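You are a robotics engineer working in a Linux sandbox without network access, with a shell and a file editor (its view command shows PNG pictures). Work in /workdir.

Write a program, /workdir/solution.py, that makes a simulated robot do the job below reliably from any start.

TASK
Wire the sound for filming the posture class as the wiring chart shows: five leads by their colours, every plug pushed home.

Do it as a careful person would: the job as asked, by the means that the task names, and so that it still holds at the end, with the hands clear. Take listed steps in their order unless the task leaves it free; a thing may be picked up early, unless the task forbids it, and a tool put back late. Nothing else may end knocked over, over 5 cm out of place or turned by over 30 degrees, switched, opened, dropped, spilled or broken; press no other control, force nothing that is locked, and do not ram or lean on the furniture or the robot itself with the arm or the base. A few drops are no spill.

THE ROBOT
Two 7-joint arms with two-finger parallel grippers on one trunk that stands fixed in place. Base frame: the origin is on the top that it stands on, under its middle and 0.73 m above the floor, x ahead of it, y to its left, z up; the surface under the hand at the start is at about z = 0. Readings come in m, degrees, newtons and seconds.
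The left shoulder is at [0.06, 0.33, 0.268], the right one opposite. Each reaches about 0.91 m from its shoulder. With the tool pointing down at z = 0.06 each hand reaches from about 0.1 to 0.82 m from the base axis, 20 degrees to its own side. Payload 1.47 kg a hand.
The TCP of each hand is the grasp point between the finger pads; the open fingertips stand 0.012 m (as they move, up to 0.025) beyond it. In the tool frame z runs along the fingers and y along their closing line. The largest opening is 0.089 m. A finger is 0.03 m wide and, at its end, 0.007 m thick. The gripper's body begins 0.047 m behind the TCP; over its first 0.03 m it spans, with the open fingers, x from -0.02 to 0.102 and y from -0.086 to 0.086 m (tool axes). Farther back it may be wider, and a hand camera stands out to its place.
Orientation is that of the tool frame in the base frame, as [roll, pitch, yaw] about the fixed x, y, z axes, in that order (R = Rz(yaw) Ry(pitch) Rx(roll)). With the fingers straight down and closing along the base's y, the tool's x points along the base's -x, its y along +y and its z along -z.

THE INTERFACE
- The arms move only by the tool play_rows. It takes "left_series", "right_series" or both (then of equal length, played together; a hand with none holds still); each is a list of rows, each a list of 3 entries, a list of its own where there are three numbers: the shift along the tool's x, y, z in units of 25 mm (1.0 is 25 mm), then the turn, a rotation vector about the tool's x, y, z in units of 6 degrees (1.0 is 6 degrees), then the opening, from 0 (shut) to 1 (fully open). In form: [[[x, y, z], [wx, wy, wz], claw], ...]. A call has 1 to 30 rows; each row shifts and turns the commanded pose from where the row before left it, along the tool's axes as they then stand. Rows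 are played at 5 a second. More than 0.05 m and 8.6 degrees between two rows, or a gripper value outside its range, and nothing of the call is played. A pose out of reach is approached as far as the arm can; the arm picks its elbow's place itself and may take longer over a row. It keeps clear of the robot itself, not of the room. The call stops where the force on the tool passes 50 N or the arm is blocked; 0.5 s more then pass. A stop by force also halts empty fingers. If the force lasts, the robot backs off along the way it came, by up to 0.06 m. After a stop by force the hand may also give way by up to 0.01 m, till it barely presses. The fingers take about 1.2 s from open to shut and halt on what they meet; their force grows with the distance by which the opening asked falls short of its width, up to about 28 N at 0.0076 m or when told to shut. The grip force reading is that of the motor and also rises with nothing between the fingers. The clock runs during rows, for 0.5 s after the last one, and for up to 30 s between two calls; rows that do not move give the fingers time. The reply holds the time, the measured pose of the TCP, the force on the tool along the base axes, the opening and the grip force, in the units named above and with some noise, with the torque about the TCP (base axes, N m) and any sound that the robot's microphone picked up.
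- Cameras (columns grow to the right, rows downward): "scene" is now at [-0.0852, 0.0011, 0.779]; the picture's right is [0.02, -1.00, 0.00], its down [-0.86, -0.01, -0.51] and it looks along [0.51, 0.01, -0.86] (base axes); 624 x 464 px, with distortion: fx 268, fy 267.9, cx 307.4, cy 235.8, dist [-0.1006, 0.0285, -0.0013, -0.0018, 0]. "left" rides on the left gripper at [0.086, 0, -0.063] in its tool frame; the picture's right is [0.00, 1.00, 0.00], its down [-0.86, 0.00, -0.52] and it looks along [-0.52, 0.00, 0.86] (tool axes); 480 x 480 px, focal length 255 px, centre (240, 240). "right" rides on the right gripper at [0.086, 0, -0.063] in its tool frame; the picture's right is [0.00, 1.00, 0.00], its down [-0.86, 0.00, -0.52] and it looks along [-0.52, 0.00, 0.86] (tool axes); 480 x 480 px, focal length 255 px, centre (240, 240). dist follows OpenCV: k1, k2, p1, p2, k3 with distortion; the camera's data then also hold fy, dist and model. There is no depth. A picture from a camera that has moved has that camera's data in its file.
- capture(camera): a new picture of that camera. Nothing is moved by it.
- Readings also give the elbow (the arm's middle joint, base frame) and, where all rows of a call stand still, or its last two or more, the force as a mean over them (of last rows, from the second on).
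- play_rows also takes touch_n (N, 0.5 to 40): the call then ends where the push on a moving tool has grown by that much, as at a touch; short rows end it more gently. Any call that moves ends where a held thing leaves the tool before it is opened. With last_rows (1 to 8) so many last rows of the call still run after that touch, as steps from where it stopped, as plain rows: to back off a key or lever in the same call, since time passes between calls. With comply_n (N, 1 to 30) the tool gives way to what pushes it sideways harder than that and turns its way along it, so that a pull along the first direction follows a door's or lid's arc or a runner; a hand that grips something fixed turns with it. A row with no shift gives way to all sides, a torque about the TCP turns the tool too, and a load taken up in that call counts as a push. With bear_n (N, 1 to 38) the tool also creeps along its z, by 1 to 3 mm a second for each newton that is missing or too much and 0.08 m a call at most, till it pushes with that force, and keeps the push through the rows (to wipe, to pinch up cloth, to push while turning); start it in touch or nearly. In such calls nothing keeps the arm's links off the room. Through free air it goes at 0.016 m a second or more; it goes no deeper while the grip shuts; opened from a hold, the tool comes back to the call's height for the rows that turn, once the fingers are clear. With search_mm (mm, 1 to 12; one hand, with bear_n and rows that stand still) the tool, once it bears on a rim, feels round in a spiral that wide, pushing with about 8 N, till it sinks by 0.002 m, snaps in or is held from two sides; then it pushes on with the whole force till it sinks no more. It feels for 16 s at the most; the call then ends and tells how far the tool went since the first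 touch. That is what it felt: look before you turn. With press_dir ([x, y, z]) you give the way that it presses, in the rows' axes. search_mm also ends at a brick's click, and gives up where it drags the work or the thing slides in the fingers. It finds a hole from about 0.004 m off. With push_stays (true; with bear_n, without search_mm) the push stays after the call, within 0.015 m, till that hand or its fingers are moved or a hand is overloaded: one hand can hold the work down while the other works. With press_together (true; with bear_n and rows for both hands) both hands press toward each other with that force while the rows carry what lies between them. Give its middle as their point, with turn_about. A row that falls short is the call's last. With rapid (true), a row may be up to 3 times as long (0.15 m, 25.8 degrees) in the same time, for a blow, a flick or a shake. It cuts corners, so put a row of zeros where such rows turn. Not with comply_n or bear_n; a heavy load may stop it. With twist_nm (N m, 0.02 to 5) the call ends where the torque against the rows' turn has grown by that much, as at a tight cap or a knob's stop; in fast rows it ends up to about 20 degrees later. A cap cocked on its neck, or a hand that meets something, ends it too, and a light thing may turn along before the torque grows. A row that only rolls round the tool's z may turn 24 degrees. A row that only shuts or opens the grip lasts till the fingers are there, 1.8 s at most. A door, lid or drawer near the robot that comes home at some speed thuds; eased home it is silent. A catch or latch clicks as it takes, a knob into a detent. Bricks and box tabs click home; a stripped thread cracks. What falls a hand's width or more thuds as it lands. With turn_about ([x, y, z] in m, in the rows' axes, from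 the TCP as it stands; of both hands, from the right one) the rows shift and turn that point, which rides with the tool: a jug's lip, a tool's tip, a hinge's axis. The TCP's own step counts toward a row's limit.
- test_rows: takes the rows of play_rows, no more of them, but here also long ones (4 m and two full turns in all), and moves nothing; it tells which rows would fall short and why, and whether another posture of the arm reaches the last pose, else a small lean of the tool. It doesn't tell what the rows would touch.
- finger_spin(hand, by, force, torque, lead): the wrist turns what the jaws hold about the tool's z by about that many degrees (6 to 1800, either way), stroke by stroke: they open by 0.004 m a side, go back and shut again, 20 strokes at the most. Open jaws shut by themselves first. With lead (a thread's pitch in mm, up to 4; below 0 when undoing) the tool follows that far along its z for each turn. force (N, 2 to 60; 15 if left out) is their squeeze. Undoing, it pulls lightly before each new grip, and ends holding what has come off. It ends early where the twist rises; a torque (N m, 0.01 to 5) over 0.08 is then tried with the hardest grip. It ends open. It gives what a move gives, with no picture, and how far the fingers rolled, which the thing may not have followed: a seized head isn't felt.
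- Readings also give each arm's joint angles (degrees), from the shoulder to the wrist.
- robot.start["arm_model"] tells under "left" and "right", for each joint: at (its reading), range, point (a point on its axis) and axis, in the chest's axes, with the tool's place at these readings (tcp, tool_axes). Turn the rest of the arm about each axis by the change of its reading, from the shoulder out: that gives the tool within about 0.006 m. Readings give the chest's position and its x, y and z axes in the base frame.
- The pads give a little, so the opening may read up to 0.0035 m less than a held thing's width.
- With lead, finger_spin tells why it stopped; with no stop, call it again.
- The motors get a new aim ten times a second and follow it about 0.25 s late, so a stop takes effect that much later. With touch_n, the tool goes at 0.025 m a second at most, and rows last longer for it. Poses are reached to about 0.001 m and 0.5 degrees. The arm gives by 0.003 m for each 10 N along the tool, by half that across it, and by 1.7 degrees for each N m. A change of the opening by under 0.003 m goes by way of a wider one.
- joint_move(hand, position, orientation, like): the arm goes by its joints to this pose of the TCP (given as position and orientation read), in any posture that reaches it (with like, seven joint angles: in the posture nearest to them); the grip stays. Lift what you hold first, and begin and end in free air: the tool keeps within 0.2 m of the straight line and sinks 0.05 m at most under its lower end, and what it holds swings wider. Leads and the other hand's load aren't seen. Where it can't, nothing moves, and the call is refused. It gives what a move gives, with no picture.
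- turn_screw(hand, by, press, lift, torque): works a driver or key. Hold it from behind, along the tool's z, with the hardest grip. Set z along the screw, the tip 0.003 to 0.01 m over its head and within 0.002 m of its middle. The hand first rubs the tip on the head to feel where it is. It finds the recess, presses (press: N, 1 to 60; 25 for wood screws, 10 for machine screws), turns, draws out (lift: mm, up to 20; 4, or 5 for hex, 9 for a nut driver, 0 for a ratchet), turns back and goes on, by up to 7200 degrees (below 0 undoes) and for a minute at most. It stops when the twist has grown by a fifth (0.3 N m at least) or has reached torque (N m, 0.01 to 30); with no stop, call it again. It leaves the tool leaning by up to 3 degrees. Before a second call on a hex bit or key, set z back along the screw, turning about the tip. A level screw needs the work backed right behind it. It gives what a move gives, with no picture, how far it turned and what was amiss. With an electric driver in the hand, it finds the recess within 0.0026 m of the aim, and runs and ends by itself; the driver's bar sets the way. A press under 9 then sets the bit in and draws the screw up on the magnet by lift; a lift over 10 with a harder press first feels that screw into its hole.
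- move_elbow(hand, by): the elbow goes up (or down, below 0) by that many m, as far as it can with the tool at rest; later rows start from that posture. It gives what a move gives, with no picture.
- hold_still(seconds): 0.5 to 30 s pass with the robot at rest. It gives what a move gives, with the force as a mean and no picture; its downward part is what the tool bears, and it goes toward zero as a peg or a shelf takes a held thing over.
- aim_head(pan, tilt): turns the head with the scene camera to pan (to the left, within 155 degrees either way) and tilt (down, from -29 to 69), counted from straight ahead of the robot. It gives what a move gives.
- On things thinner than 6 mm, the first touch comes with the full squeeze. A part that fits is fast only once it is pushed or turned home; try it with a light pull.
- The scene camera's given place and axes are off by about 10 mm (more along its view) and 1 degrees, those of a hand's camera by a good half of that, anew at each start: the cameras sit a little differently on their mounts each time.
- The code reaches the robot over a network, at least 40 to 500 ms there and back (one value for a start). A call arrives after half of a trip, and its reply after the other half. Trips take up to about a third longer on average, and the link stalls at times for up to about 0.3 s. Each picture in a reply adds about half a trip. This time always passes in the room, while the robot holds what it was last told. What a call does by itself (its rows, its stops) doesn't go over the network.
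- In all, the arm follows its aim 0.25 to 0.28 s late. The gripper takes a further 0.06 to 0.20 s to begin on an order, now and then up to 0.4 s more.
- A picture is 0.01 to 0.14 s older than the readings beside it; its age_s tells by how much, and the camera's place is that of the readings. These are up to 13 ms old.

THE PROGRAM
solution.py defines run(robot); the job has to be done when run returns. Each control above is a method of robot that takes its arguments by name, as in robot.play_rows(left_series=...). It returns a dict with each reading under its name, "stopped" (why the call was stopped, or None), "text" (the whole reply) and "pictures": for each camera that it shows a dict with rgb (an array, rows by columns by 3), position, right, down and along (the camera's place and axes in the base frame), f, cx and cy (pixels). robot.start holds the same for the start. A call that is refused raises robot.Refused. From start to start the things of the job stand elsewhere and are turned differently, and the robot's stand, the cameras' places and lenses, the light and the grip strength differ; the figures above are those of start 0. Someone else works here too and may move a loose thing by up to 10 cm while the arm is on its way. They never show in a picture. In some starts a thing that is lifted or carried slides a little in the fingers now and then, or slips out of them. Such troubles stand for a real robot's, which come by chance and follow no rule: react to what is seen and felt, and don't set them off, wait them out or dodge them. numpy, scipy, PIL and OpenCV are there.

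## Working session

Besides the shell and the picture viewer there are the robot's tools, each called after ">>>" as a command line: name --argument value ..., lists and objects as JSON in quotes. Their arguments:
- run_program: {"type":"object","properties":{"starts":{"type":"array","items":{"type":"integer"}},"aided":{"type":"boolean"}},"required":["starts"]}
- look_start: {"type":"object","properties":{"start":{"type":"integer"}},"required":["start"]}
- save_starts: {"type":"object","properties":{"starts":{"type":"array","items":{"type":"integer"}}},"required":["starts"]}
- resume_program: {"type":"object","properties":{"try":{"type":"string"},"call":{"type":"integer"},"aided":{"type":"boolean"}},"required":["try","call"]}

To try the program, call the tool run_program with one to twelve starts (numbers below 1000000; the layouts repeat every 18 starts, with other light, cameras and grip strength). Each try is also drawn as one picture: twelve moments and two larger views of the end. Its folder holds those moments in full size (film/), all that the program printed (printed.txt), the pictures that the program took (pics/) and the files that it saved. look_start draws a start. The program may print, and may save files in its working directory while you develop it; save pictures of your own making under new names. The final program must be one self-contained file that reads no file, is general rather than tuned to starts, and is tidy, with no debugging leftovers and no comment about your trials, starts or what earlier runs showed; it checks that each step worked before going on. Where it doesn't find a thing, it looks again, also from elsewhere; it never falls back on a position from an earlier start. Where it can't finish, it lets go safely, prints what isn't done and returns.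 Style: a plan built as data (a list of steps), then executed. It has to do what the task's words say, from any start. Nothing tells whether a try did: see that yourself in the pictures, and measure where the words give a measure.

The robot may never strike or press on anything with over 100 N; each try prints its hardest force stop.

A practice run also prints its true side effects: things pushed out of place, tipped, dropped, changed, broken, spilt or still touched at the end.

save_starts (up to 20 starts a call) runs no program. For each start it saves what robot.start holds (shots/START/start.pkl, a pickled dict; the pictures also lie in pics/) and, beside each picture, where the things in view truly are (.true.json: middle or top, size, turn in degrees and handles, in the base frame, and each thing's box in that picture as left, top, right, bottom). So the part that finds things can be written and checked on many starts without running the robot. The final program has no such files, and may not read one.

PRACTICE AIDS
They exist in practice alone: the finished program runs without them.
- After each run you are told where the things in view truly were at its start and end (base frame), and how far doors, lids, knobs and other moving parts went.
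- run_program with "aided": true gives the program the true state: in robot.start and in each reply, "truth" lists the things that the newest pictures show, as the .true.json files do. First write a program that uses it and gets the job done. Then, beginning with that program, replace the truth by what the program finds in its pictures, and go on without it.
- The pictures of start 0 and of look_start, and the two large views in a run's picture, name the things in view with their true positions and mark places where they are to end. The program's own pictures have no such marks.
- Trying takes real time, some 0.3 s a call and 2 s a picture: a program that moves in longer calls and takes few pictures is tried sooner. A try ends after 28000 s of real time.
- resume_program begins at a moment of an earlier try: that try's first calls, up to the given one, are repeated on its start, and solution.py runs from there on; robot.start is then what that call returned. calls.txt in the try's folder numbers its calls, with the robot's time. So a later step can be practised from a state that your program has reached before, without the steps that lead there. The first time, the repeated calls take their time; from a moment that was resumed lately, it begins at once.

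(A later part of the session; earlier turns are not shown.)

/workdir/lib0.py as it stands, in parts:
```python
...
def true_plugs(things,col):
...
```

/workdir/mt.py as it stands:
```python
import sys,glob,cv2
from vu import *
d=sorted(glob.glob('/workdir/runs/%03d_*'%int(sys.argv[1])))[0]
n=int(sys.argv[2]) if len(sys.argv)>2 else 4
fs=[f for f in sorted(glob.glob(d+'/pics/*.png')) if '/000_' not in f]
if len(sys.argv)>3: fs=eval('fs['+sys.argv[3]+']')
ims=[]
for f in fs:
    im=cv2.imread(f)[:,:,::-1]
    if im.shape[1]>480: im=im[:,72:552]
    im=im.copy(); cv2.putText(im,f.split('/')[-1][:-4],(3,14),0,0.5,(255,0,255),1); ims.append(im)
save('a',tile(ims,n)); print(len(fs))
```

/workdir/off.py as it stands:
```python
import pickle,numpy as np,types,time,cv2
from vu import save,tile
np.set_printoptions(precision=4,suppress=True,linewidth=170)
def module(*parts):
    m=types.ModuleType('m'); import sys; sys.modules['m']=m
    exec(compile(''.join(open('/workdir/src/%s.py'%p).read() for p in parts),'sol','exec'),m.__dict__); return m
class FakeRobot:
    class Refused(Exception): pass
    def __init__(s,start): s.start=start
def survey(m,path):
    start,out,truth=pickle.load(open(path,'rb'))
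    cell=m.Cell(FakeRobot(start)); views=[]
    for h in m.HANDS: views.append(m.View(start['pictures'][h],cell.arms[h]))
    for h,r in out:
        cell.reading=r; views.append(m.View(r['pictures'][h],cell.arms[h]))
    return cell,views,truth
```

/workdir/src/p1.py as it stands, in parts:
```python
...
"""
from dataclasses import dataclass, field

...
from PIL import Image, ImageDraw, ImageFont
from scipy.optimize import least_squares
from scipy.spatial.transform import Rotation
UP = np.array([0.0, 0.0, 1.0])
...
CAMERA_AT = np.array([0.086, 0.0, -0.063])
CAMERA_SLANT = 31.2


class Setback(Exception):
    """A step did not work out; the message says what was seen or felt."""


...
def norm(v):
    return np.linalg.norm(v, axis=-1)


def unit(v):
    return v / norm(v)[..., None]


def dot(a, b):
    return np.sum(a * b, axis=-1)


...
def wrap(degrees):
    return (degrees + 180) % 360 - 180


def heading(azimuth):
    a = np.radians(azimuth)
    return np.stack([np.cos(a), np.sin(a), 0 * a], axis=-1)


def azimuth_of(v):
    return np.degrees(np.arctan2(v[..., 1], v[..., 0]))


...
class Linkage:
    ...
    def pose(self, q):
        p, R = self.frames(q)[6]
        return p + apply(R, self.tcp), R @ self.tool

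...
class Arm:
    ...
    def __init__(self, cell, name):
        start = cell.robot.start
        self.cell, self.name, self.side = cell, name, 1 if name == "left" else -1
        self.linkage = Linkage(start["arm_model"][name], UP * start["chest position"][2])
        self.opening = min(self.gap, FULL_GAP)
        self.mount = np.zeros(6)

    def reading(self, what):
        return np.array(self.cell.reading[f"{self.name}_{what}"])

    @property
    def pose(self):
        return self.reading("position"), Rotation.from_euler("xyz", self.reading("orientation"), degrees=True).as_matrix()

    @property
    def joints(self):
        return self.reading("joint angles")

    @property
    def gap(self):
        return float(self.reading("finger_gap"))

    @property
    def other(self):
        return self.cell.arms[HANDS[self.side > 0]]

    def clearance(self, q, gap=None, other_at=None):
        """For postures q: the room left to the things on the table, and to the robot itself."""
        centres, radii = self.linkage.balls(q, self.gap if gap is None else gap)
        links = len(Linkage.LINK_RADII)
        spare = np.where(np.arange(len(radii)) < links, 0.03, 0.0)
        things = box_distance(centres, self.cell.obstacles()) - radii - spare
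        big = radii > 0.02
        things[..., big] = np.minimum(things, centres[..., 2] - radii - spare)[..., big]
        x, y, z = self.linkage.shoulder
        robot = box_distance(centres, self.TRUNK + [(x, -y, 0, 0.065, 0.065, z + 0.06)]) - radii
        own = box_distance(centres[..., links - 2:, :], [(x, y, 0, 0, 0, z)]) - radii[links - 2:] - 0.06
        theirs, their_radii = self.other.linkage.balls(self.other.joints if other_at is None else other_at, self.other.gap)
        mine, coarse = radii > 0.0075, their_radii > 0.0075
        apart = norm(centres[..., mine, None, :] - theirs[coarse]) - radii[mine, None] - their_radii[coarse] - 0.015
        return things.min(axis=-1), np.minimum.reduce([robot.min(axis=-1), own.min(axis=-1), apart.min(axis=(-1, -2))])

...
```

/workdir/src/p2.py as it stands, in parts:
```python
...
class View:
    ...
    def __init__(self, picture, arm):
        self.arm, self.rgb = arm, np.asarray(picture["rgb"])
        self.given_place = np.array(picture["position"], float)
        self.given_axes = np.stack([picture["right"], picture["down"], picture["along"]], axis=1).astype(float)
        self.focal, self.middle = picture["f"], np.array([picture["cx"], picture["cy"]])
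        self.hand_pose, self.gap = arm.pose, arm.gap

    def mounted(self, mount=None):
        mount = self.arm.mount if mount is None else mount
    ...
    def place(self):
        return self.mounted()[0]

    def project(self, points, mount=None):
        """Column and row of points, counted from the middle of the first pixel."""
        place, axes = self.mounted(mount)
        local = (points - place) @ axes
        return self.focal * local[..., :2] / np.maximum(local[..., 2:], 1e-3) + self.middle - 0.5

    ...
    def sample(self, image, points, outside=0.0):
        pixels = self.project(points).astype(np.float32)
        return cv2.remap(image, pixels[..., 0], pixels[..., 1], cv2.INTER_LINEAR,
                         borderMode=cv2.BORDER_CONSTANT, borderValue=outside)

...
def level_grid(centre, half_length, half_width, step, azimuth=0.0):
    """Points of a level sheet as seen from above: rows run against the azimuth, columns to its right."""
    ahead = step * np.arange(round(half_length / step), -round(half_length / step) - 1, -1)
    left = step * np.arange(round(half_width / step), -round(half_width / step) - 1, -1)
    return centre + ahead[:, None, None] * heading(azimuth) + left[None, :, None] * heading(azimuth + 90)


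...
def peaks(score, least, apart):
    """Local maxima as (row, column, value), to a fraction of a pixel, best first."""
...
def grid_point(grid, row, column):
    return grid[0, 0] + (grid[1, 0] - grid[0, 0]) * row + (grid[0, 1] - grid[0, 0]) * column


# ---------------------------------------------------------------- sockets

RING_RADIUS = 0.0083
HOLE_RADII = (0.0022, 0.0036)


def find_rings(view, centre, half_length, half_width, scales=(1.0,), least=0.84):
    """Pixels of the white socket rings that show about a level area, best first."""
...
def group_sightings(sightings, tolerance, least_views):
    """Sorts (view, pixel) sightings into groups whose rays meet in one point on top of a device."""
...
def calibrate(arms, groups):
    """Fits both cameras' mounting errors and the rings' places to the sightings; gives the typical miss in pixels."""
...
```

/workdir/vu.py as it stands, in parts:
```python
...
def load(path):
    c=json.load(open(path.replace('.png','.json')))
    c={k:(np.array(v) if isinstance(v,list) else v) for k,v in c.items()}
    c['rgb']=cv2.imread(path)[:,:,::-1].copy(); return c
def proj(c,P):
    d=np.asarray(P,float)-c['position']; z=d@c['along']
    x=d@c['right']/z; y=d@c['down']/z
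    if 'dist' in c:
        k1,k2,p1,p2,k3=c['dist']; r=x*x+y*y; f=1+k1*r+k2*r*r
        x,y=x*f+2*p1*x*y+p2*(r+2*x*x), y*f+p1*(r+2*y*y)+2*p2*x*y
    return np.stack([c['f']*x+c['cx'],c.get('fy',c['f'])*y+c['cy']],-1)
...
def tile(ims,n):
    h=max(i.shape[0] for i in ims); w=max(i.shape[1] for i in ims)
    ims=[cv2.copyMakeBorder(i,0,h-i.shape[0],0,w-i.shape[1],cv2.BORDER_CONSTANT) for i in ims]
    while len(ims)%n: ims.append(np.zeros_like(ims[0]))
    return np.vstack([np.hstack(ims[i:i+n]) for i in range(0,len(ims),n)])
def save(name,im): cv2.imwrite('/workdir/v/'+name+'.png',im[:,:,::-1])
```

```bash
cd /workdir && cat > t7.py <<'E'
from off import *
m=module('p1','p2','t_survey')
ims=[];store={}
for st in (5,13,0,1,6,16,10):
    cell,views,truth=survey(m,'runs/008_start%d/survey.pkl'%st)
    S=[(v,p) for v in views for p in m.find_rings(v,np.array([0.45,0,0.045]),0.15,0.55,scales=(0.93,1.1))]
    arms=list(cell.arms.values())
    for tol in (0.014,0.004):
        G=m.group_sightings(S,tol,2); m.calibrate(arms,G)
    G=sorted(G,key=lambda g:-g[0][1]); row=[]
    for p,s in G:
        g=m.level_grid(p,0.036,0.036,0.0004)
        row.append(np.median([v.sample(v.grey,g) for v,_ in s],axis=0))
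    store[st]=(G and [p for p,_ in G],row)
    if len(ims)<30: ims+=[np.dstack([r]*3).astype(np.uint8) for r in row]
pickle.dump(store,open('labels.pkl','wb'))
save('a',tile(ims,10))
E
python3 t7.py
```

```text
(no output)
```

View /workdir/v/a.png

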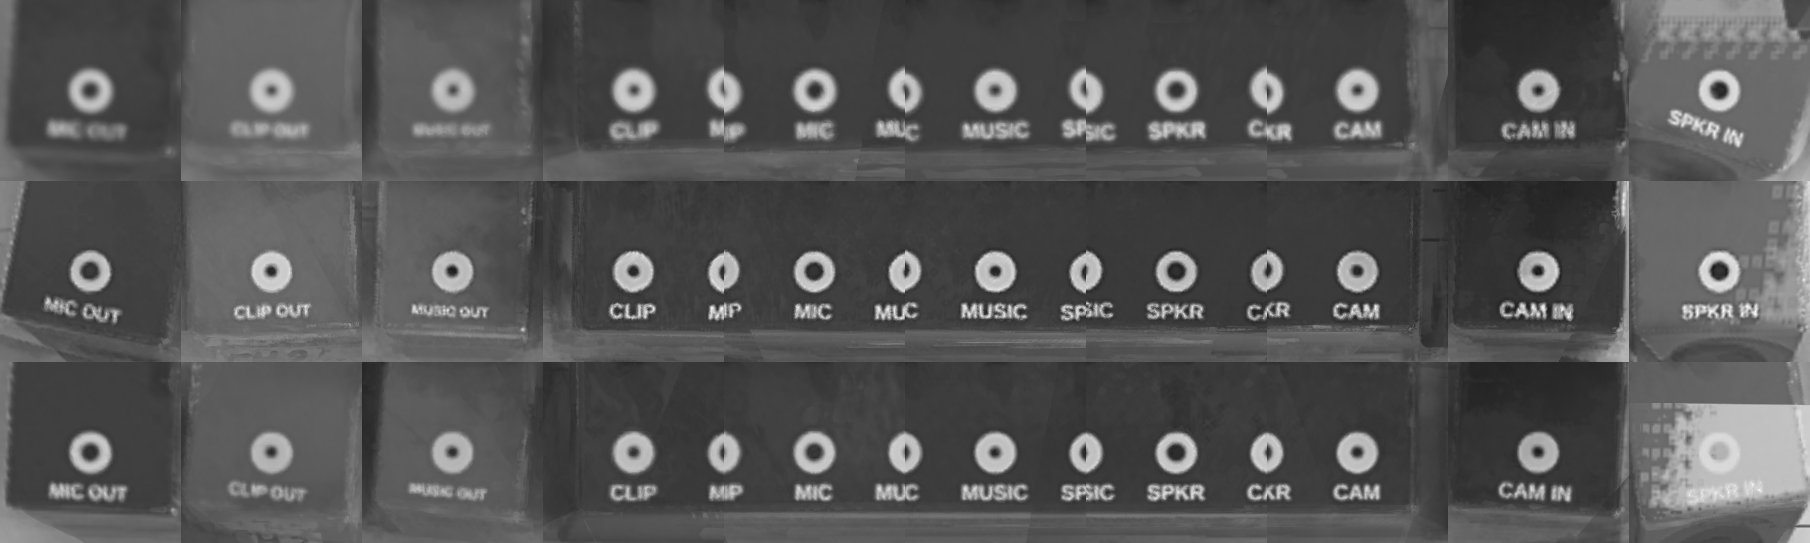

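```bash
cd /workdir; ls -l --time-style=full-iso solution.py runs/008*/survey.pkl | cut -c25-; cat > t8.py <<'E'
from off import *
import glob,json
from vu import load,proj
from lib0 import true_plugs
out={}
for st in range(18):
  for h in('left','right'):
    c=load('shots/%d/pics/000_%s.png'%(st,h)); T=json.load(open('shots/%d/pics/000_%s.true.json'%(st,h)))
    rgb=c['rgb'].astype(np.float32)
    grey=rgb[:200].reshape(-1,3); g=np.median(grey[grey.mean(1)>np.percentile(grey.mean(1),50)],axis=0)
    for t in T:
        if t['name'].endswith('plug'):
            u=proj(c,t['centre']).astype(int)
            if 12<u[0]<468 and 12<u[1]<280:
                p=rgb[u[1]-11:u[1]+12,u[0]-11:u[0]+12].reshape(-1,3)/g*g.mean()
                s=p.max(1)-p.min(1); q=p[np.argsort(-s)[:25]].mean(0)
                hsv=cv2.cvtColor((q/255).astype(np.float32)[None,None],cv2.COLOR_RGB2HSV)[0,0]
                out.setdefault(t['name'],[]).append([*hsv,(q.max()-q.min()),*(g/g.mean()),g.mean()])
for k,v in out.items():
    v=np.array(v); v[:,0]=(v[:,0]+30)%360-30; print(k,len(v)); print(np.percentile(v,[0,10,50,90,100],axis=0).round(2))
E
python3 t8.py
```

```text
 8513470 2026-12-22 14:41:58.677519009 +0000 runs/008_start0/survey.pkl
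 7818386 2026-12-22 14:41:43.437795558 +0000 runs/008_start1/survey.pkl
 8513209 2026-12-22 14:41:58.542762017 +0000 runs/008_start10/survey.pkl
 8513283 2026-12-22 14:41:45.181798104 +0000 runs/008_start13/survey.pkl
 7818375 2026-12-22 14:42:00.619587659 +0000 runs/008_start16/survey.pkl
 7818284 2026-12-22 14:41:41.687586967 +0000 runs/008_start5/survey.pkl
 7818403 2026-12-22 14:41:41.854825592 +0000 runs/008_start6/survey.pkl
   24281 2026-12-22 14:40:45.492057082 +0000 solution.pyTraceback (most recent call last):
  File "/workdir/t8.py", line 12, in <module>
    if t['name'].endswith('plug'):
       ~^^^^^^^^
TypeError: string indices must be integers, not 'str'
```

```bash
cd /workdir && sed -i "s/for t in T:/for t in T['things']:/" t8.py && python3 t8.py
```

```text
red plug 24
[[  1.64   0.5    0.6   94.27   0.97   0.97   0.94 154.  ]
 [  2.2    0.58   0.65  99.32   1.     0.98   0.96 186.1 ]
 [  2.8    0.63   0.76 118.47   1.03   0.99   0.99 211.33]
 [  3.43   0.67   0.86 143.09   1.06   0.99   1.02 223.17]
 [  4.17   0.69   0.9  150.2    1.09   1.     1.04 240.33]]
yellow plug 8
[[ 49.03   0.65   0.73 121.5    1.01   0.97   0.94 188.67]
 [ 49.07   0.67   0.76 139.64   1.02   0.97   0.95 191.47]
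 [ 51.37   0.72   0.85 157.04   1.04   0.99   0.98 212.  ]
 [ 51.8    0.75   0.88 159.42   1.06   0.99   1.   222.03]
 [ 51.84   0.75   0.89 162.48   1.09   0.99   1.   223.67]]
green plug 39
[[  0.66   0.34   0.43  42.05   0.94   0.97   0.94 154.  ]
 [120.24   0.38   0.53  55.14   0.99   0.97   0.95 189.47]
 [123.74   0.42   0.59  65.1    1.03   0.99   0.99 209.67]
 [126.3    0.46   0.73  81.66   1.06   0.99   1.04 223.73]
 [129.6    0.57   0.79  98.24   1.09   1.     1.07 255.  ]]
blue plug 19
[[ 48.14   0.27   0.6   43.97   0.97   0.97   0.95 185.  ]
 [219.38   0.44   0.64  71.87   1.01   0.97   0.96 192.47]
 [221.63   0.56   0.74 116.74   1.03   0.99   0.99 210.67]
 [224.62   0.61   0.85 125.04   1.06   1.     1.   227.  ]
 [292.48   0.64   0.86 132.85   1.07   1.     1.04 255.  ]]
purple plug 30
[[263.67   0.38   0.51  57.59   0.94   0.97   0.94 154.  ]
 [264.67   0.43   0.6   65.53   1.     0.98   0.95 188.3 ]
 [266.82   0.46   0.68  81.9    1.03   0.99   0.99 207.67]
 [268.96   0.52   0.82 107.16   1.06   0.99   1.02 222.17]
 [270.02   0.54   0.88 110.48   1.09   1.     1.07 240.33]]
```

```bash
cd /workdir && ls runs/004_start0/pics runs/003_start1/pics | grep png | tr '\n' ' '; python3 mt.py 4 4 "0:4"
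```

```text
000_left.png 000_right.png 000_scene.png 009_left.png 035_left.png 051_right.png 053_right.png 055_right.png 058_right.png 059_scene.png 000_left.png 000_right.png 000_scene.png 003_left.png 008_left.png 017_left.png 018_right.png 023_right.png 026_right.png 030_right.png 031_scene.png 036_scene.png 038_right.png 043_right.png 052_right.png 053_left.png 056_left.png 058_left.png 063_left.png 064_scene.png 4
```

View /workdir/v/a.png

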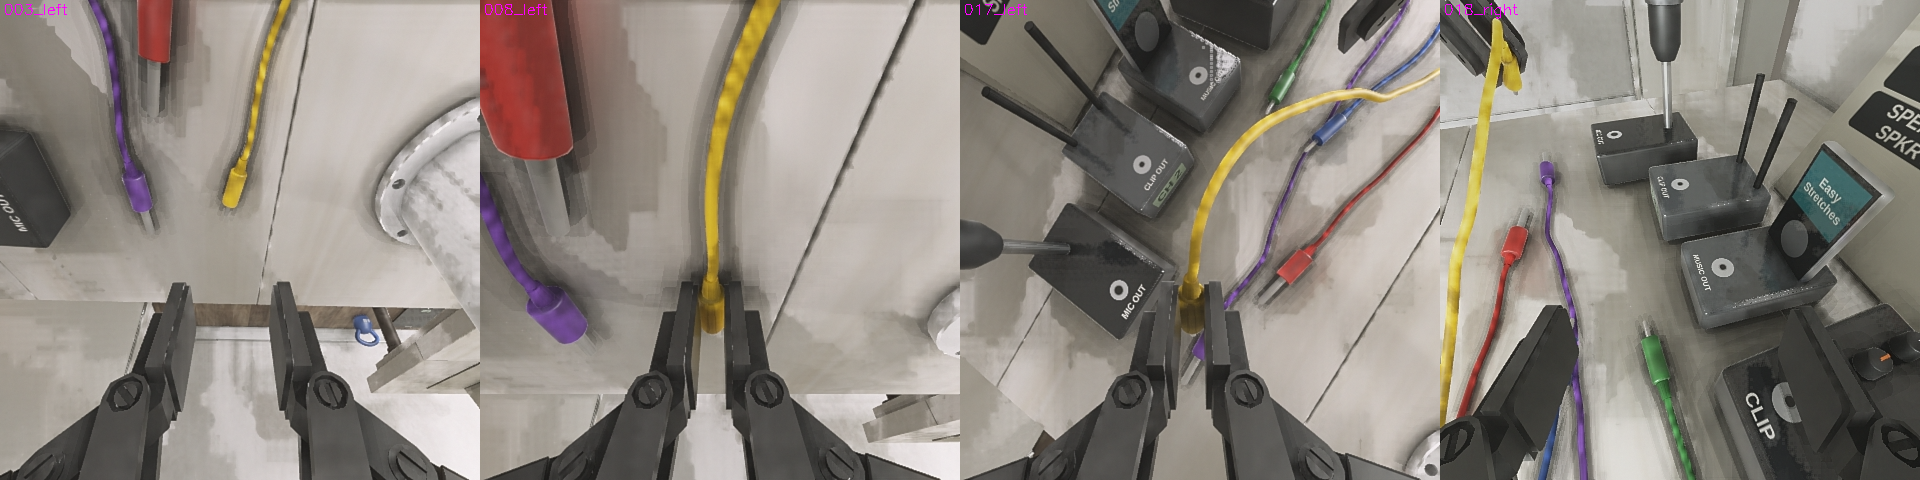

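```bash
cd /workdir && python3 - <<'E'
s=open('src/p2.py').read()
s=s.replace('''        self.hand_pose, self.gap = arm.pose, arm.gap
''','''        self.hand_pose, self.gap = arm.pose, arm.gap
        self.tints = {}
''')
s=s.replace('''    @property
    def grey(self):
        return self.rgb.astype(np.float32).mean(axis=2)
''','''    @property
    def grey(self):
        return self.rgb.astype(np.float32).mean(axis=2)

    def tint(self, lead):
        """How fully each pixel has the lead's colour, from 0 to 1."""
        if lead not in self.tints:
            rgb = cv2.GaussianBlur(self.rgb.astype(np.float32), (0, 0), 0.6) / self.arm.white.astype(np.float32)
            chroma = rgb @ np.exp(1j * np.radians(np.array([0, 120, 240]) - lead.hue)).astype(np.complex64)
            pure = chroma.real - 3.5 * np.maximum(np.abs(chroma.imag) - 0.14 * chroma.real - 3, 0)
            self.tints[lead] = np.clip((pure / (rgb.max(axis=2) + 25) / lead.saturation - 0.15) / 0.7, 0, 1)
        return self.tints[lead]

    def unhidden(self, holder=None):
        """1 where no finger covers the picture, else 0: the camera's own fingers, and those of a holder."""
        mask = np.ones(self.rgb.shape[:2], np.float32)
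        for (p, R), gap in [(self.hand_pose, self.gap)] + ([(holder.pose, holder.gap)] if holder else []):
            for side in (-1, 1):
                for xs, ys, zs in (((-0.016, 0.016), (0, 0.012), (-0.02, 0.026)), ((-0.02, 0.02), (0.004, 0.06), (-0.06, -0.012))):
                    corners = np.array([(x, side * (gap / 2 + y), z) for x in xs for y in ys for z in zs])
                    pixels = np.round(self.project(p + corners @ R.T)).astype(np.int32)
                    cv2.fillConvexPoly(mask, cv2.convexHull(pixels), 0.0)
        return mask
''')
s=s.replace('''# ---------------------------------------------------------------- sockets

RING_RADIUS = 0.0083
HOLE_RADII = (0.0022, 0.0036)

''','''def colour_cast(views):
    """The colour of the pale table in these pictures, relative to grey."""
    pixels = np.concatenate([view.rgb[:270:4, ::4].reshape(-1, 3) for view in views]).astype(float)
    brightness = pixels.mean(axis=1)
    pale = (brightness > np.median(brightness)) & (pixels.max(axis=1) < 250)
    return np.median(pixels[pale] / brightness[pale, None], axis=0) if pale.any() else np.ones(3)


# ---------------------------------------------------------------- sockets
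''')
s+='''def label_pattern(label, step):
    """The word as it is printed before its socket, white on black."""
    sheet = Image.new("L", (400, 80))
    ImageDraw.Draw(sheet).text((10, 10), label, fill=255, font=ImageFont.load_default(48), stroke_width=1)
    width, height = PANELS[label].lettering
    word = np.asarray(sheet.crop(sheet.getbbox()).resize((round(width / step), round(height / step)), Image.BOX), np.float32)
    rows, columns = (round(size / step) + 1 - have for size, have in zip((0.009, 0.036), word.shape))
    word = np.pad(word, ((rows // 2, rows - rows // 2), (columns // 2, columns - columns // 2)))
    return cv2.GaussianBlur(word, (0, 0), 0.0007 / step)


def read_label(place, views, labels):
    """For each label: how well it matches the print before the ring, and the device's turn at the best match."""
    step, turns = 0.0005, np.arange(-60, 61, 2.5)
    patterns, greys = [label_pattern(label, step) for label in labels], [view.grey for view in views]
    scores = []
    for turn in turns:
        grid = level_grid(place - heading(turn) * LABEL_AHEAD, 0.005, 0.019, step, turn)
        strip = np.mean([view.sample(grey, grid) for view, grey in zip(views, greys)], axis=0)
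        scores.append([cv2.matchTemplate(strip, pattern, cv2.TM_CCOEFF_NORMED).max() for pattern in patterns])
    return np.max(scores, axis=0), turns[np.argmax(scores, axis=0)]


def name_sockets(groups, labels):
    """Gives each label the ring whose print and height suit it, where there is one."""
    if not groups:
        return {}
    readings = [read_label(place, [view for view, _ in sightings], labels) for place, sightings in groups]
    tops = np.array([PANELS[label].top for label in labels])
    merit = np.array([match - np.minimum(np.abs(place[2] - tops) / 0.02, 1) for (match, _), (place, _) in zip(readings, groups)])
    merit = np.maximum(merit, 0.25)
    return {labels[j]: Socket(labels[j], groups[i][0], readings[i][1][j])
            for i, j in zip(*linear_sum_assignment(-merit)) if merit[i, j] > 0.25}


'''
open('src/p2.py','w').write(s)

s=open('src/p1.py').read()
s=s.replace("from dataclasses import dataclass, field","from dataclasses import dataclass").replace("import least_squares","import least_squares, linear_sum_assignment")
s=s.replace('''class Setback(Exception):''','''BODY = 0.028
RELIEF = 0.010
RING_RADIUS = 0.0083
HOLE_RADII = (0.0022, 0.0036)
LABEL_AHEAD = 0.0162


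@dataclass(frozen=True)
class Lead:
    """A lead's colour, and the size of the plugs at its ends."""
    colour: str
    hue: float
    saturation: float
    radius: float
    pin: float


@dataclass(frozen=True)
class Panel:
    """What surrounds a socket: its height, its lettering's size, and blocks (from, to, half width, top) behind it."""
    top: float
    lettering: tuple
    blocks: tuple


RED = Lead("red", 3, 0.52, 0.0075, 0.030)
YELLOW = Lead("yellow", 51, 0.56, 0.006, 0.014)
GREEN = Lead("green", 124, 0.34, 0.006, 0.014)
BLUE = Lead("blue", 222, 0.44, 0.006, 0.014)
PURPLE = Lead("purple", 267, 0.35, 0.0075, 0.030)
LEADS = (RED, YELLOW, GREEN, BLUE, PURPLE)

MIXER_BLOCKS = ((-0.025, 0.086, 0.024, 0.049), (0.03, 0.086, 0.024, 0.06))
PANELS = {
    "MIC OUT": Panel(0.0427, (0.031, 0.0056), ((-0.025, 0.086, 0.035, 0.043), (0.025, 0.086, 0.025, 0.186))),
    "CLIP OUT": Panel(0.0388, (0.031, 0.005), ((-0.025, 0.076, 0.035, 0.039), (0.055, 0.076, 0.035, 0.116))),
    "MUSIC OUT": Panel(0.0327, (0.031, 0.0042), ((-0.025, 0.076, 0.031, 0.033), (0.04, 0.076, 0.031, 0.11))),
    "CAM IN": Panel(0.031, (0.029, 0.0058), ((-0.025, 0.086, 0.034, 0.031), (0.022, 0.086, 0.042, 0.115))),
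    "SPKR IN": Panel(0.071, (0.031, 0.0056), ((-0.026, 0.076, 0.036, 0.071), (0.035, 0.076, 0.02, 0.082))),
    "CLIP": Panel(0.0489, (0.019, 0.0058), MIXER_BLOCKS),
    "MIC": Panel(0.0489, (0.015, 0.0058), MIXER_BLOCKS),
    "MUSIC": Panel(0.0489, (0.0265, 0.0058), MIXER_BLOCKS),
    "SPKR": Panel(0.0489, (0.0225, 0.0058), MIXER_BLOCKS),
    "CAM": Panel(0.0489, (0.0185, 0.0058), MIXER_BLOCKS),
}


@dataclass
class Socket:
    label: str
    place: np.ndarray
    turn: float
    lead: Lead = None


@dataclass
class Plug:
    """The shoulder is the middle of the body's front face; the direction is that of the pin."""
    lead: Lead
    shoulder: np.ndarray
    direction: np.ndarray

    def at(self, along):
        return self.shoulder + np.multiply.outer(along, self.direction)

    def carried(self, before, after):
        """The plug, had it gone with a hand from one pose to another."""
        R = after[1] @ before[1].T
        return Plug(self.lead, after[0] + R @ (self.shoulder - before[0]), R @ self.direction)


class Setback(Exception):''')
s=s.replace("CAMERA_SLANT = 31.2\n\n\nBODY","CAMERA_SLANT = 31.2\n\nBODY")
s=s.replace("        self.mount = np.zeros(6)\n","        self.mount, self.white = np.zeros(6), np.ones(3)\n")
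open('src/p1.py','w').write(s)
E
cat > src/p3.py <<'E'
# ---------------------------------------------------------------- plugs

def lying_plugs(view, lead):
    """Plugs of the lead that seem to lie on the table in this picture, as (score, plug), best first."""
    r, tint, unhidden = lead.radius, view.tint(lead), view.unhidden()
    table = level_grid(np.array([0.24, 0, r]), 0.36, 0.64, 0.002)
    plump = cv2.GaussianBlur(view.sample(tint, table), (0, 0), r / 0.003)
    t, u = np.meshgrid(np.arange(0.012, -0.0461, -0.001), np.abs(np.arange(-0.016, 0.0161, 0.001)), indexing="ij")
    inside = [(t < -0.001) & (t > -BODY / 2) & (u < r - 0.001), (t < -BODY / 2) & (t > -BODY) & (u < r - 0.001),
              (t < -BODY - 0.003) & (u < 0.002)]
    outside = [(t > 0.003) & (u < r), (t < 0) & (t > -BODY) & (u > r + 0.003), (t < -BODY - 0.006) & (u > 0.0055) & (u < r + 0.004)]
    pattern = sum(sign * zone / zone.sum() for sign, zones in ((1, inside), (-1, outside)) for zone in zones).astype(np.float32) / 3
    found = []
    for row, column, _ in peaks(plump, 0.55, 9)[:40]:
        spot, best = grid_point(table, row, column), (0, None)
        for azimuth in range(0, 360, 10):
            grid = level_grid(spot, 0.044, 0.019, 0.001, azimuth)
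            _, score, _, (j, i) = cv2.minMaxLoc(cv2.matchTemplate(view.sample(tint, grid), pattern, cv2.TM_CCORR))
            if score > best[0]:
                best = score, Plug(lead, grid[i + 12, j + 16], heading(float(azimuth)))
        if best[0] > 0.6 and view.sample(unhidden, best[1].at(np.linspace(-0.04, 0.008, 7))[None]).min() > 0.5:
            found.append(best)
    return sorted(found, key=lambda pair: -pair[0])


def outline_distance(view, pixels, plug, stretch, radius):
    """How far each pixel lies outside the picture of a stretch of the plug's axis, thickened to a cylinder."""
    ends = plug.at(np.array(stretch))
    across = unit(np.cross(plug.direction, ends[0] - view.place))
    circle = np.radians(np.arange(0, 360, 7.5))[:, None]
    rim = radius * (np.cos(circle) * across + np.sin(circle) * np.cross(plug.direction, across))
    outline = view.project(ends[:, None] + rim).reshape(-1, 2)
    (x0, y0), (x1, y1) = view.project(ends[0] + rim[0]), view.project(ends[1] + rim[0])
    (x2, y2), (x3, y3) = view.project(ends[0] - rim[0]), view.project(ends[1] - rim[0])
    sides = np.array([np.arctan2(x1 - x0, y0 - y1), np.arctan2(x3 - x2, y2 - y3)])
    angles = np.r_[sides, sides + np.pi, sides.mean() + circle[::2, 0]]
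    normals = np.stack([np.cos(angles), np.sin(angles)])
    return (pixels @ normals - (outline @ normals).max(axis=0)).max(axis=1)


def fit_plug(guess, views, stiffness, holder=None):
    """Fits the plug's outline to its colour in the pictures; gives the plug and how much of the colour is amiss.

    The stiffness holds the fit to the guess: metres of height and radians of pitch that count as much as a slight mismatch.
    """
    lead, plug = guess.lead, guess
    side = unit(np.cross(UP, guess.direction)) if holder is None else holder.pose[1][:, 1]
    axes = np.stack([guess.direction, side, np.cross(guess.direction, side)], axis=1)

    def moved(x):
        return Plug(lead, guess.shoulder + axes @ x[:3], unit(axes @ np.r_[1, x[3:5]]))

    def patch(view, reach):
        corners = view.project(plug.at(np.array([-BODY - RELIEF, 0])))
        scale = view.focal / norm(plug.shoulder - view.place)
        border = 1.5 * scale * (lead.radius + reach)
        low, high = np.clip([corners.min(axis=0) - border, corners.max(axis=0) + border], 0, len(view.rgb) - 1).astype(int)
        pixels = np.mgrid[low[0]:high[0] + 1, low[1]:high[1] + 1].reshape(2, -1).T
        columns, rows = pixels.T
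        others = sum(view.tint(other)[rows, columns] for other in LEADS if other != lead)
        use = (view.unhidden(holder if holder is not view.arm else None)[rows, columns] > 0) & (others < 0.25)
        use &= outline_distance(view, pixels, plug, (-BODY, 0), lead.radius) < scale * reach + 1
        if dot(view.place - plug.shoulder, plug.direction) > 0:
            use &= outline_distance(view, pixels, plug, (0, lead.pin), lead.radius / 3) > 1.5
        return view, pixels[use], view.tint(lead)[rows, columns][use]

    def misses(x, softness):
        trial, errors = moved(x), []
        for (view, pixels, tint), swell in zip(patches, x[5:]):
            outside = np.minimum(outline_distance(view, pixels, trial, (-BODY, 0), lead.radius),
                                 outline_distance(view, pixels, trial, (-BODY - RELIEF, -BODY), lead.radius * 0.55))
            errors.append(0.5 - 0.5 * np.tanh((outside - swell * 1000) / softness) - tint)
        return np.concatenate(errors + [x[[2, 4]] / stiffness, x[5:] * 2000])

    x = np.zeros(5 + len(views))
    for reach, softness in ((0.006, 2.5), (0.003, 1.2)):
        patches = [patch(view, reach) for view in views]
        if min(len(pixels) for _, pixels, _ in patches) < 60:
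            return guess, 1.0
        fit = least_squares(misses, x, args=(softness,), x_scale=[0.001] * 3 + [0.05] * 2 + [0.001] * len(views), max_nfev=12)
        x, plug = fit.x, moved(fit.x)
    return plug, float(np.mean(fit.fun ** 2))


E
cat > t9.py <<'E'
from off import *
from lib0 import true_plugs
import sys
m=module('p1','p2','p3','t_survey')
for st in map(int,sys.argv[1:]):
    cell,views,truth=survey(m,'runs/008_start%d/survey.pkl'%st)
    S=[(v,p) for v in views for p in m.find_rings(v,np.array([0.45,0,0.045]),0.15,0.55,scales=(0.93,1.1))]
    arms=list(cell.arms.values())
    for a in arms: a.white=m.colour_cast([v for v in views if v.arm is a])
    for tol in (0.014,0.004):
        G=m.group_sightings(S,tol,2); m.calibrate(arms,G)
    G=sorted(G,key=lambda g:-g[0][1]); t=time.time()
    L=list(m.PANELS)
    M=np.array([m.read_label(p,[v for v,_ in s],L)[0] for p,s in G])
    order=["MIC OUT","CLIP OUT","MUSIC OUT","CLIP","MIC","MUSIC","SPKR","CAM","CAM IN","SPKR IN"]
    print(st,'match',np.array([M[i,L.index(order[i])] for i in range(len(G))]).round(2),'next',np.array([np.delete(M[i],L.index(order[i])).max() for i in range(len(G))]).round(2))
    K=m.name_sockets(G,L); print([(k,float(s.turn)) for k,s in K.items()],round(time.time()-t,1))
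    import json
    T=json.load(open('shots/%d/pics/000_scene.true.json'%st))['things']
    t=time.time()
    for lead in m.LEADS:
        tp=true_plugs(T,lead.colour); good=[[],[]]; bad=[]; vs=[[],[]]
        for v in views:
            for sc,p in m.lying_plugs(v,lead):
                i=int(np.argmin([np.linalg.norm(p.shoulder-q[0]) for q in tp]))
                if np.linalg.norm(p.shoulder-tp[i][0])<0.008 and p.direction@tp[i][1]>0.9:
                    if v not in [x[0] for x in vs[i]]: good[i].append(round(sc,2)); vs[i].append((v,p))
                else: bad.append((round(sc,2),p.shoulder[:2].round(2).tolist()))
        e=[]
        for i in range(len(tp)):
            if vs[i]:
                p,r=m.fit_plug(vs[i][0][1],[v for v,_ in vs[i]],np.array([0.003,0.1]))
                e.append((((p.shoulder-tp[i][0])*1000).round(1).tolist(),round(float(m.wrap(m.azimuth_of(p.direction)-m.azimuth_of(tp[i][1]))),1),round(p.direction[2].item()*57,1),round(r,3)))
        print(' ',lead.colour,good,'BAD' if bad else '',bad[:3],e)
    print(time.time()-t)
E
python3 t9.py 0 5 16 2>&1 | cut -c1-260
```

```text
0 match [0.95 0.95 0.96 0.95 0.97 0.95 0.97 0.96 0.96 0.91] next [0.79 0.78 0.77 0.79 0.68 0.73 0.72 0.8  0.71 0.77]
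[('MIC OUT', -2.5), ('CLIP OUT', -5.0), ('MUSIC OUT', -5.0), ('CLIP', 0.0), ('MIC', 0.0), ('MUSIC', 0.0), ('SPKR', 0.0), ('CAM', 0.0), ('CAM IN', -2.5), ('SPKR IN', 7.5)] 4.4
  red [[0.98, 0.97, 0.86, 0.97, 0.96], [0.91, 0.97, 0.96]] BAD [(0.9, [0.28, 0.27])] [([0.7, 0.1, 0.3], -1.1, 0.6, 0.008), ([0.8, 0.3, 1.8], 2.1, 0.6, 0.007)]
  yellow [[0.97, 0.97, 0.9, 0.95], [0.91, 0.97, 0.97]]  [] [([4.0, -1.0, -0.2], -15.6, -1.2, 0.009), ([-0.9, 0.6, 1.5], -8.5, -1.1, 0.014)]
  green [[0.93, 0.77, 0.73, 0.94, 0.96, 0.97, 0.96], [0.96, 0.96, 0.94]]  [] [([1.0, -0.8, 0.5], -3.0, 1.5, 0.021), ([1.0, 0.6, 1.1], 4.8, -1.6, 0.009)]
  blue [[0.92, 0.78, 0.9, 0.96], [0.94, 0.83, 0.96, 0.96, 0.86]] BAD [(0.62, [0.31, 0.14]), (0.98, [0.32, 0.15]), (0.89, [0.31, 0.15])] [([4.0, -1.2, 0.6], -19.0, -1.1, 0.012), ([0.9, 0.3, 0.1], 2.0, -2.7, 0.014)]
  purple [[0.97, 0.95, 0.88], [0.94, 0.88, 0.81, 0.93, 0.88]] BAD [(0.88, [0.3, 0.37]), (0.7, [0.33, -0.52]), (0.62, [0.33, -0.42])] [([0.7, -0.7, -0.1], 2.5, -1.9, 0.007), ([0.8, 0.4, 1.3], 15.9, 1.2, 0.011)]
8.4415123462677
5 match [0.89 0.86 0.95 0.94 0.95 0.94 0.97 0.96 0.93 0.92] next [0.78 0.74 0.81 0.83 0.71 0.76 0.76 0.83 0.76 0.76]
[('MIC OUT', -5.0), ('CLIP OUT', -2.5), ('MUSIC OUT', 0.0), ('CLIP', 0.0), ('MIC', 0.0), ('MUSIC', 0.0), ('SPKR', 2.5), ('CAM', 2.5), ('CAM IN', 2.5), ('SPKR IN', -20.0)] 4.2
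  red [[0.98, 0.96, 0.86, 0.96], [0.79, 0.92, 0.92]] BAD [(0.9, [0.25, 0.28])] [([1.1, -0.4, -0.4], -0.5, -2.3, 0.01), ([-0.4, 0.5, 2.2], 1.2, -0.9, 0.011)]
  yellow [[0.98], [0.98, 0.91, 0.98, 0.97, 0.97]]  [] [([4.8, 0.4, 0.1], -17.1, 0.5, 0.011), ([-1.7, 0.6, 2.4], -7.9, -2.8, 0.016)]
  green [[0.87, 0.92, 0.78, 0.61, 0.93, 0.92, 0.95], [0.9, 0.88, 0.87]]  [] [([1.9, 0.3, 0.1], -2.9, 0.1, 0.023), ([0.1, 1.4, 2.9], 3.9, -2.7, 0.013)]
  blue [[0.83, 0.97, 0.81, 0.98, 0.99], [0.86, 0.94, 0.96, 0.94]]  [] [([-0.6, 0.0, 0.3], 3.7, 0.5, 0.021), ([-0.7, 1.4, 3.2], -2.6, -1.4, 0.016)]
  purple [[0.95, 0.93, 0.83, 0.94], [0.8, 0.91, 0.92, 0.89, 0.89]] BAD [(0.66, [0.33, -0.47]), (0.62, [0.33, -0.58]), (0.9, [0.3, 0.34])] [([0.6, -0.6, -0.3], 4.0, -3.1, 0.011), ([1.5, -0.3, 1.2], 15.8, -0.0, 0.028)]
6.85696268081665
16 match [0.89 0.89 0.96 0.95 0.96 0.94 0.96 0.95 0.94 0.94] next [0.77 0.78 0.81 0.83 0.73 0.77 0.78 0.82 0.76 0.8 ]
[('MIC OUT', 22.5), ('CLIP OUT', -12.5), ('MUSIC OUT', -2.5), ('CLIP', 0.0), ('MIC', 0.0), ('MUSIC', 0.0), ('SPKR', 0.0), ('CAM', 0.0), ('CAM IN', 5.0), ('SPKR IN', -12.5)] 3.4
  red [[0.96, 0.81, 0.96], [0.83, 0.94, 0.94]] BAD [(0.91, [0.28, 0.26])] [([0.5, 0.4, 0.5], -1.6, 1.5, 0.017), ([1.1, -0.5, -2.1], 2.5, 1.9, 0.011)]
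  yellow [[0.97, 0.92], [0.87, 0.96, 0.94]]  [] [([-0.6, 0.5, -1.9], -0.6, 0.2, 0.009), ([-1.7, 0.3, -2.3], -8.6, -1.1, 0.021)]
  green [[0.78, 0.82, 0.67, 0.88, 0.93, 0.91], []] BAD [(0.91, [0.4, -0.33]), (0.64, [0.38, -0.08]), (0.82, [0.4, -0.33])] [([0.6, 0.2, -0.8], -0.1, -0.6, 0.028)]
  blue [[0.97, 0.97, 0.95, 0.97, 0.97, 0.96, 0.91], [0.92, 0.95, 0.96]] BAD [(0.71, [0.18, -0.2])] [([-0.4, 0.8, 0.1], -0.6, -1.1, 0.011), ([-0.3, -0.1, -4.2], -0.6, 1.0, 0.013)]
  purple [[0.98, 0.93, 0.75, 0.91], [0.96, 0.93, 0.96, 0.93, 0.82]] BAD [(0.66, [0.33, -0.47]), (0.65, [0.33, -0.47]), (0.63, [0.38, -0.6])] [([0.5, 0.7, -0.0], 1.9, 0.3, 0.02), ([1.2, -0.5, -3.3], 0.3, -1.5, 0.018)]
5.837322235107422
```

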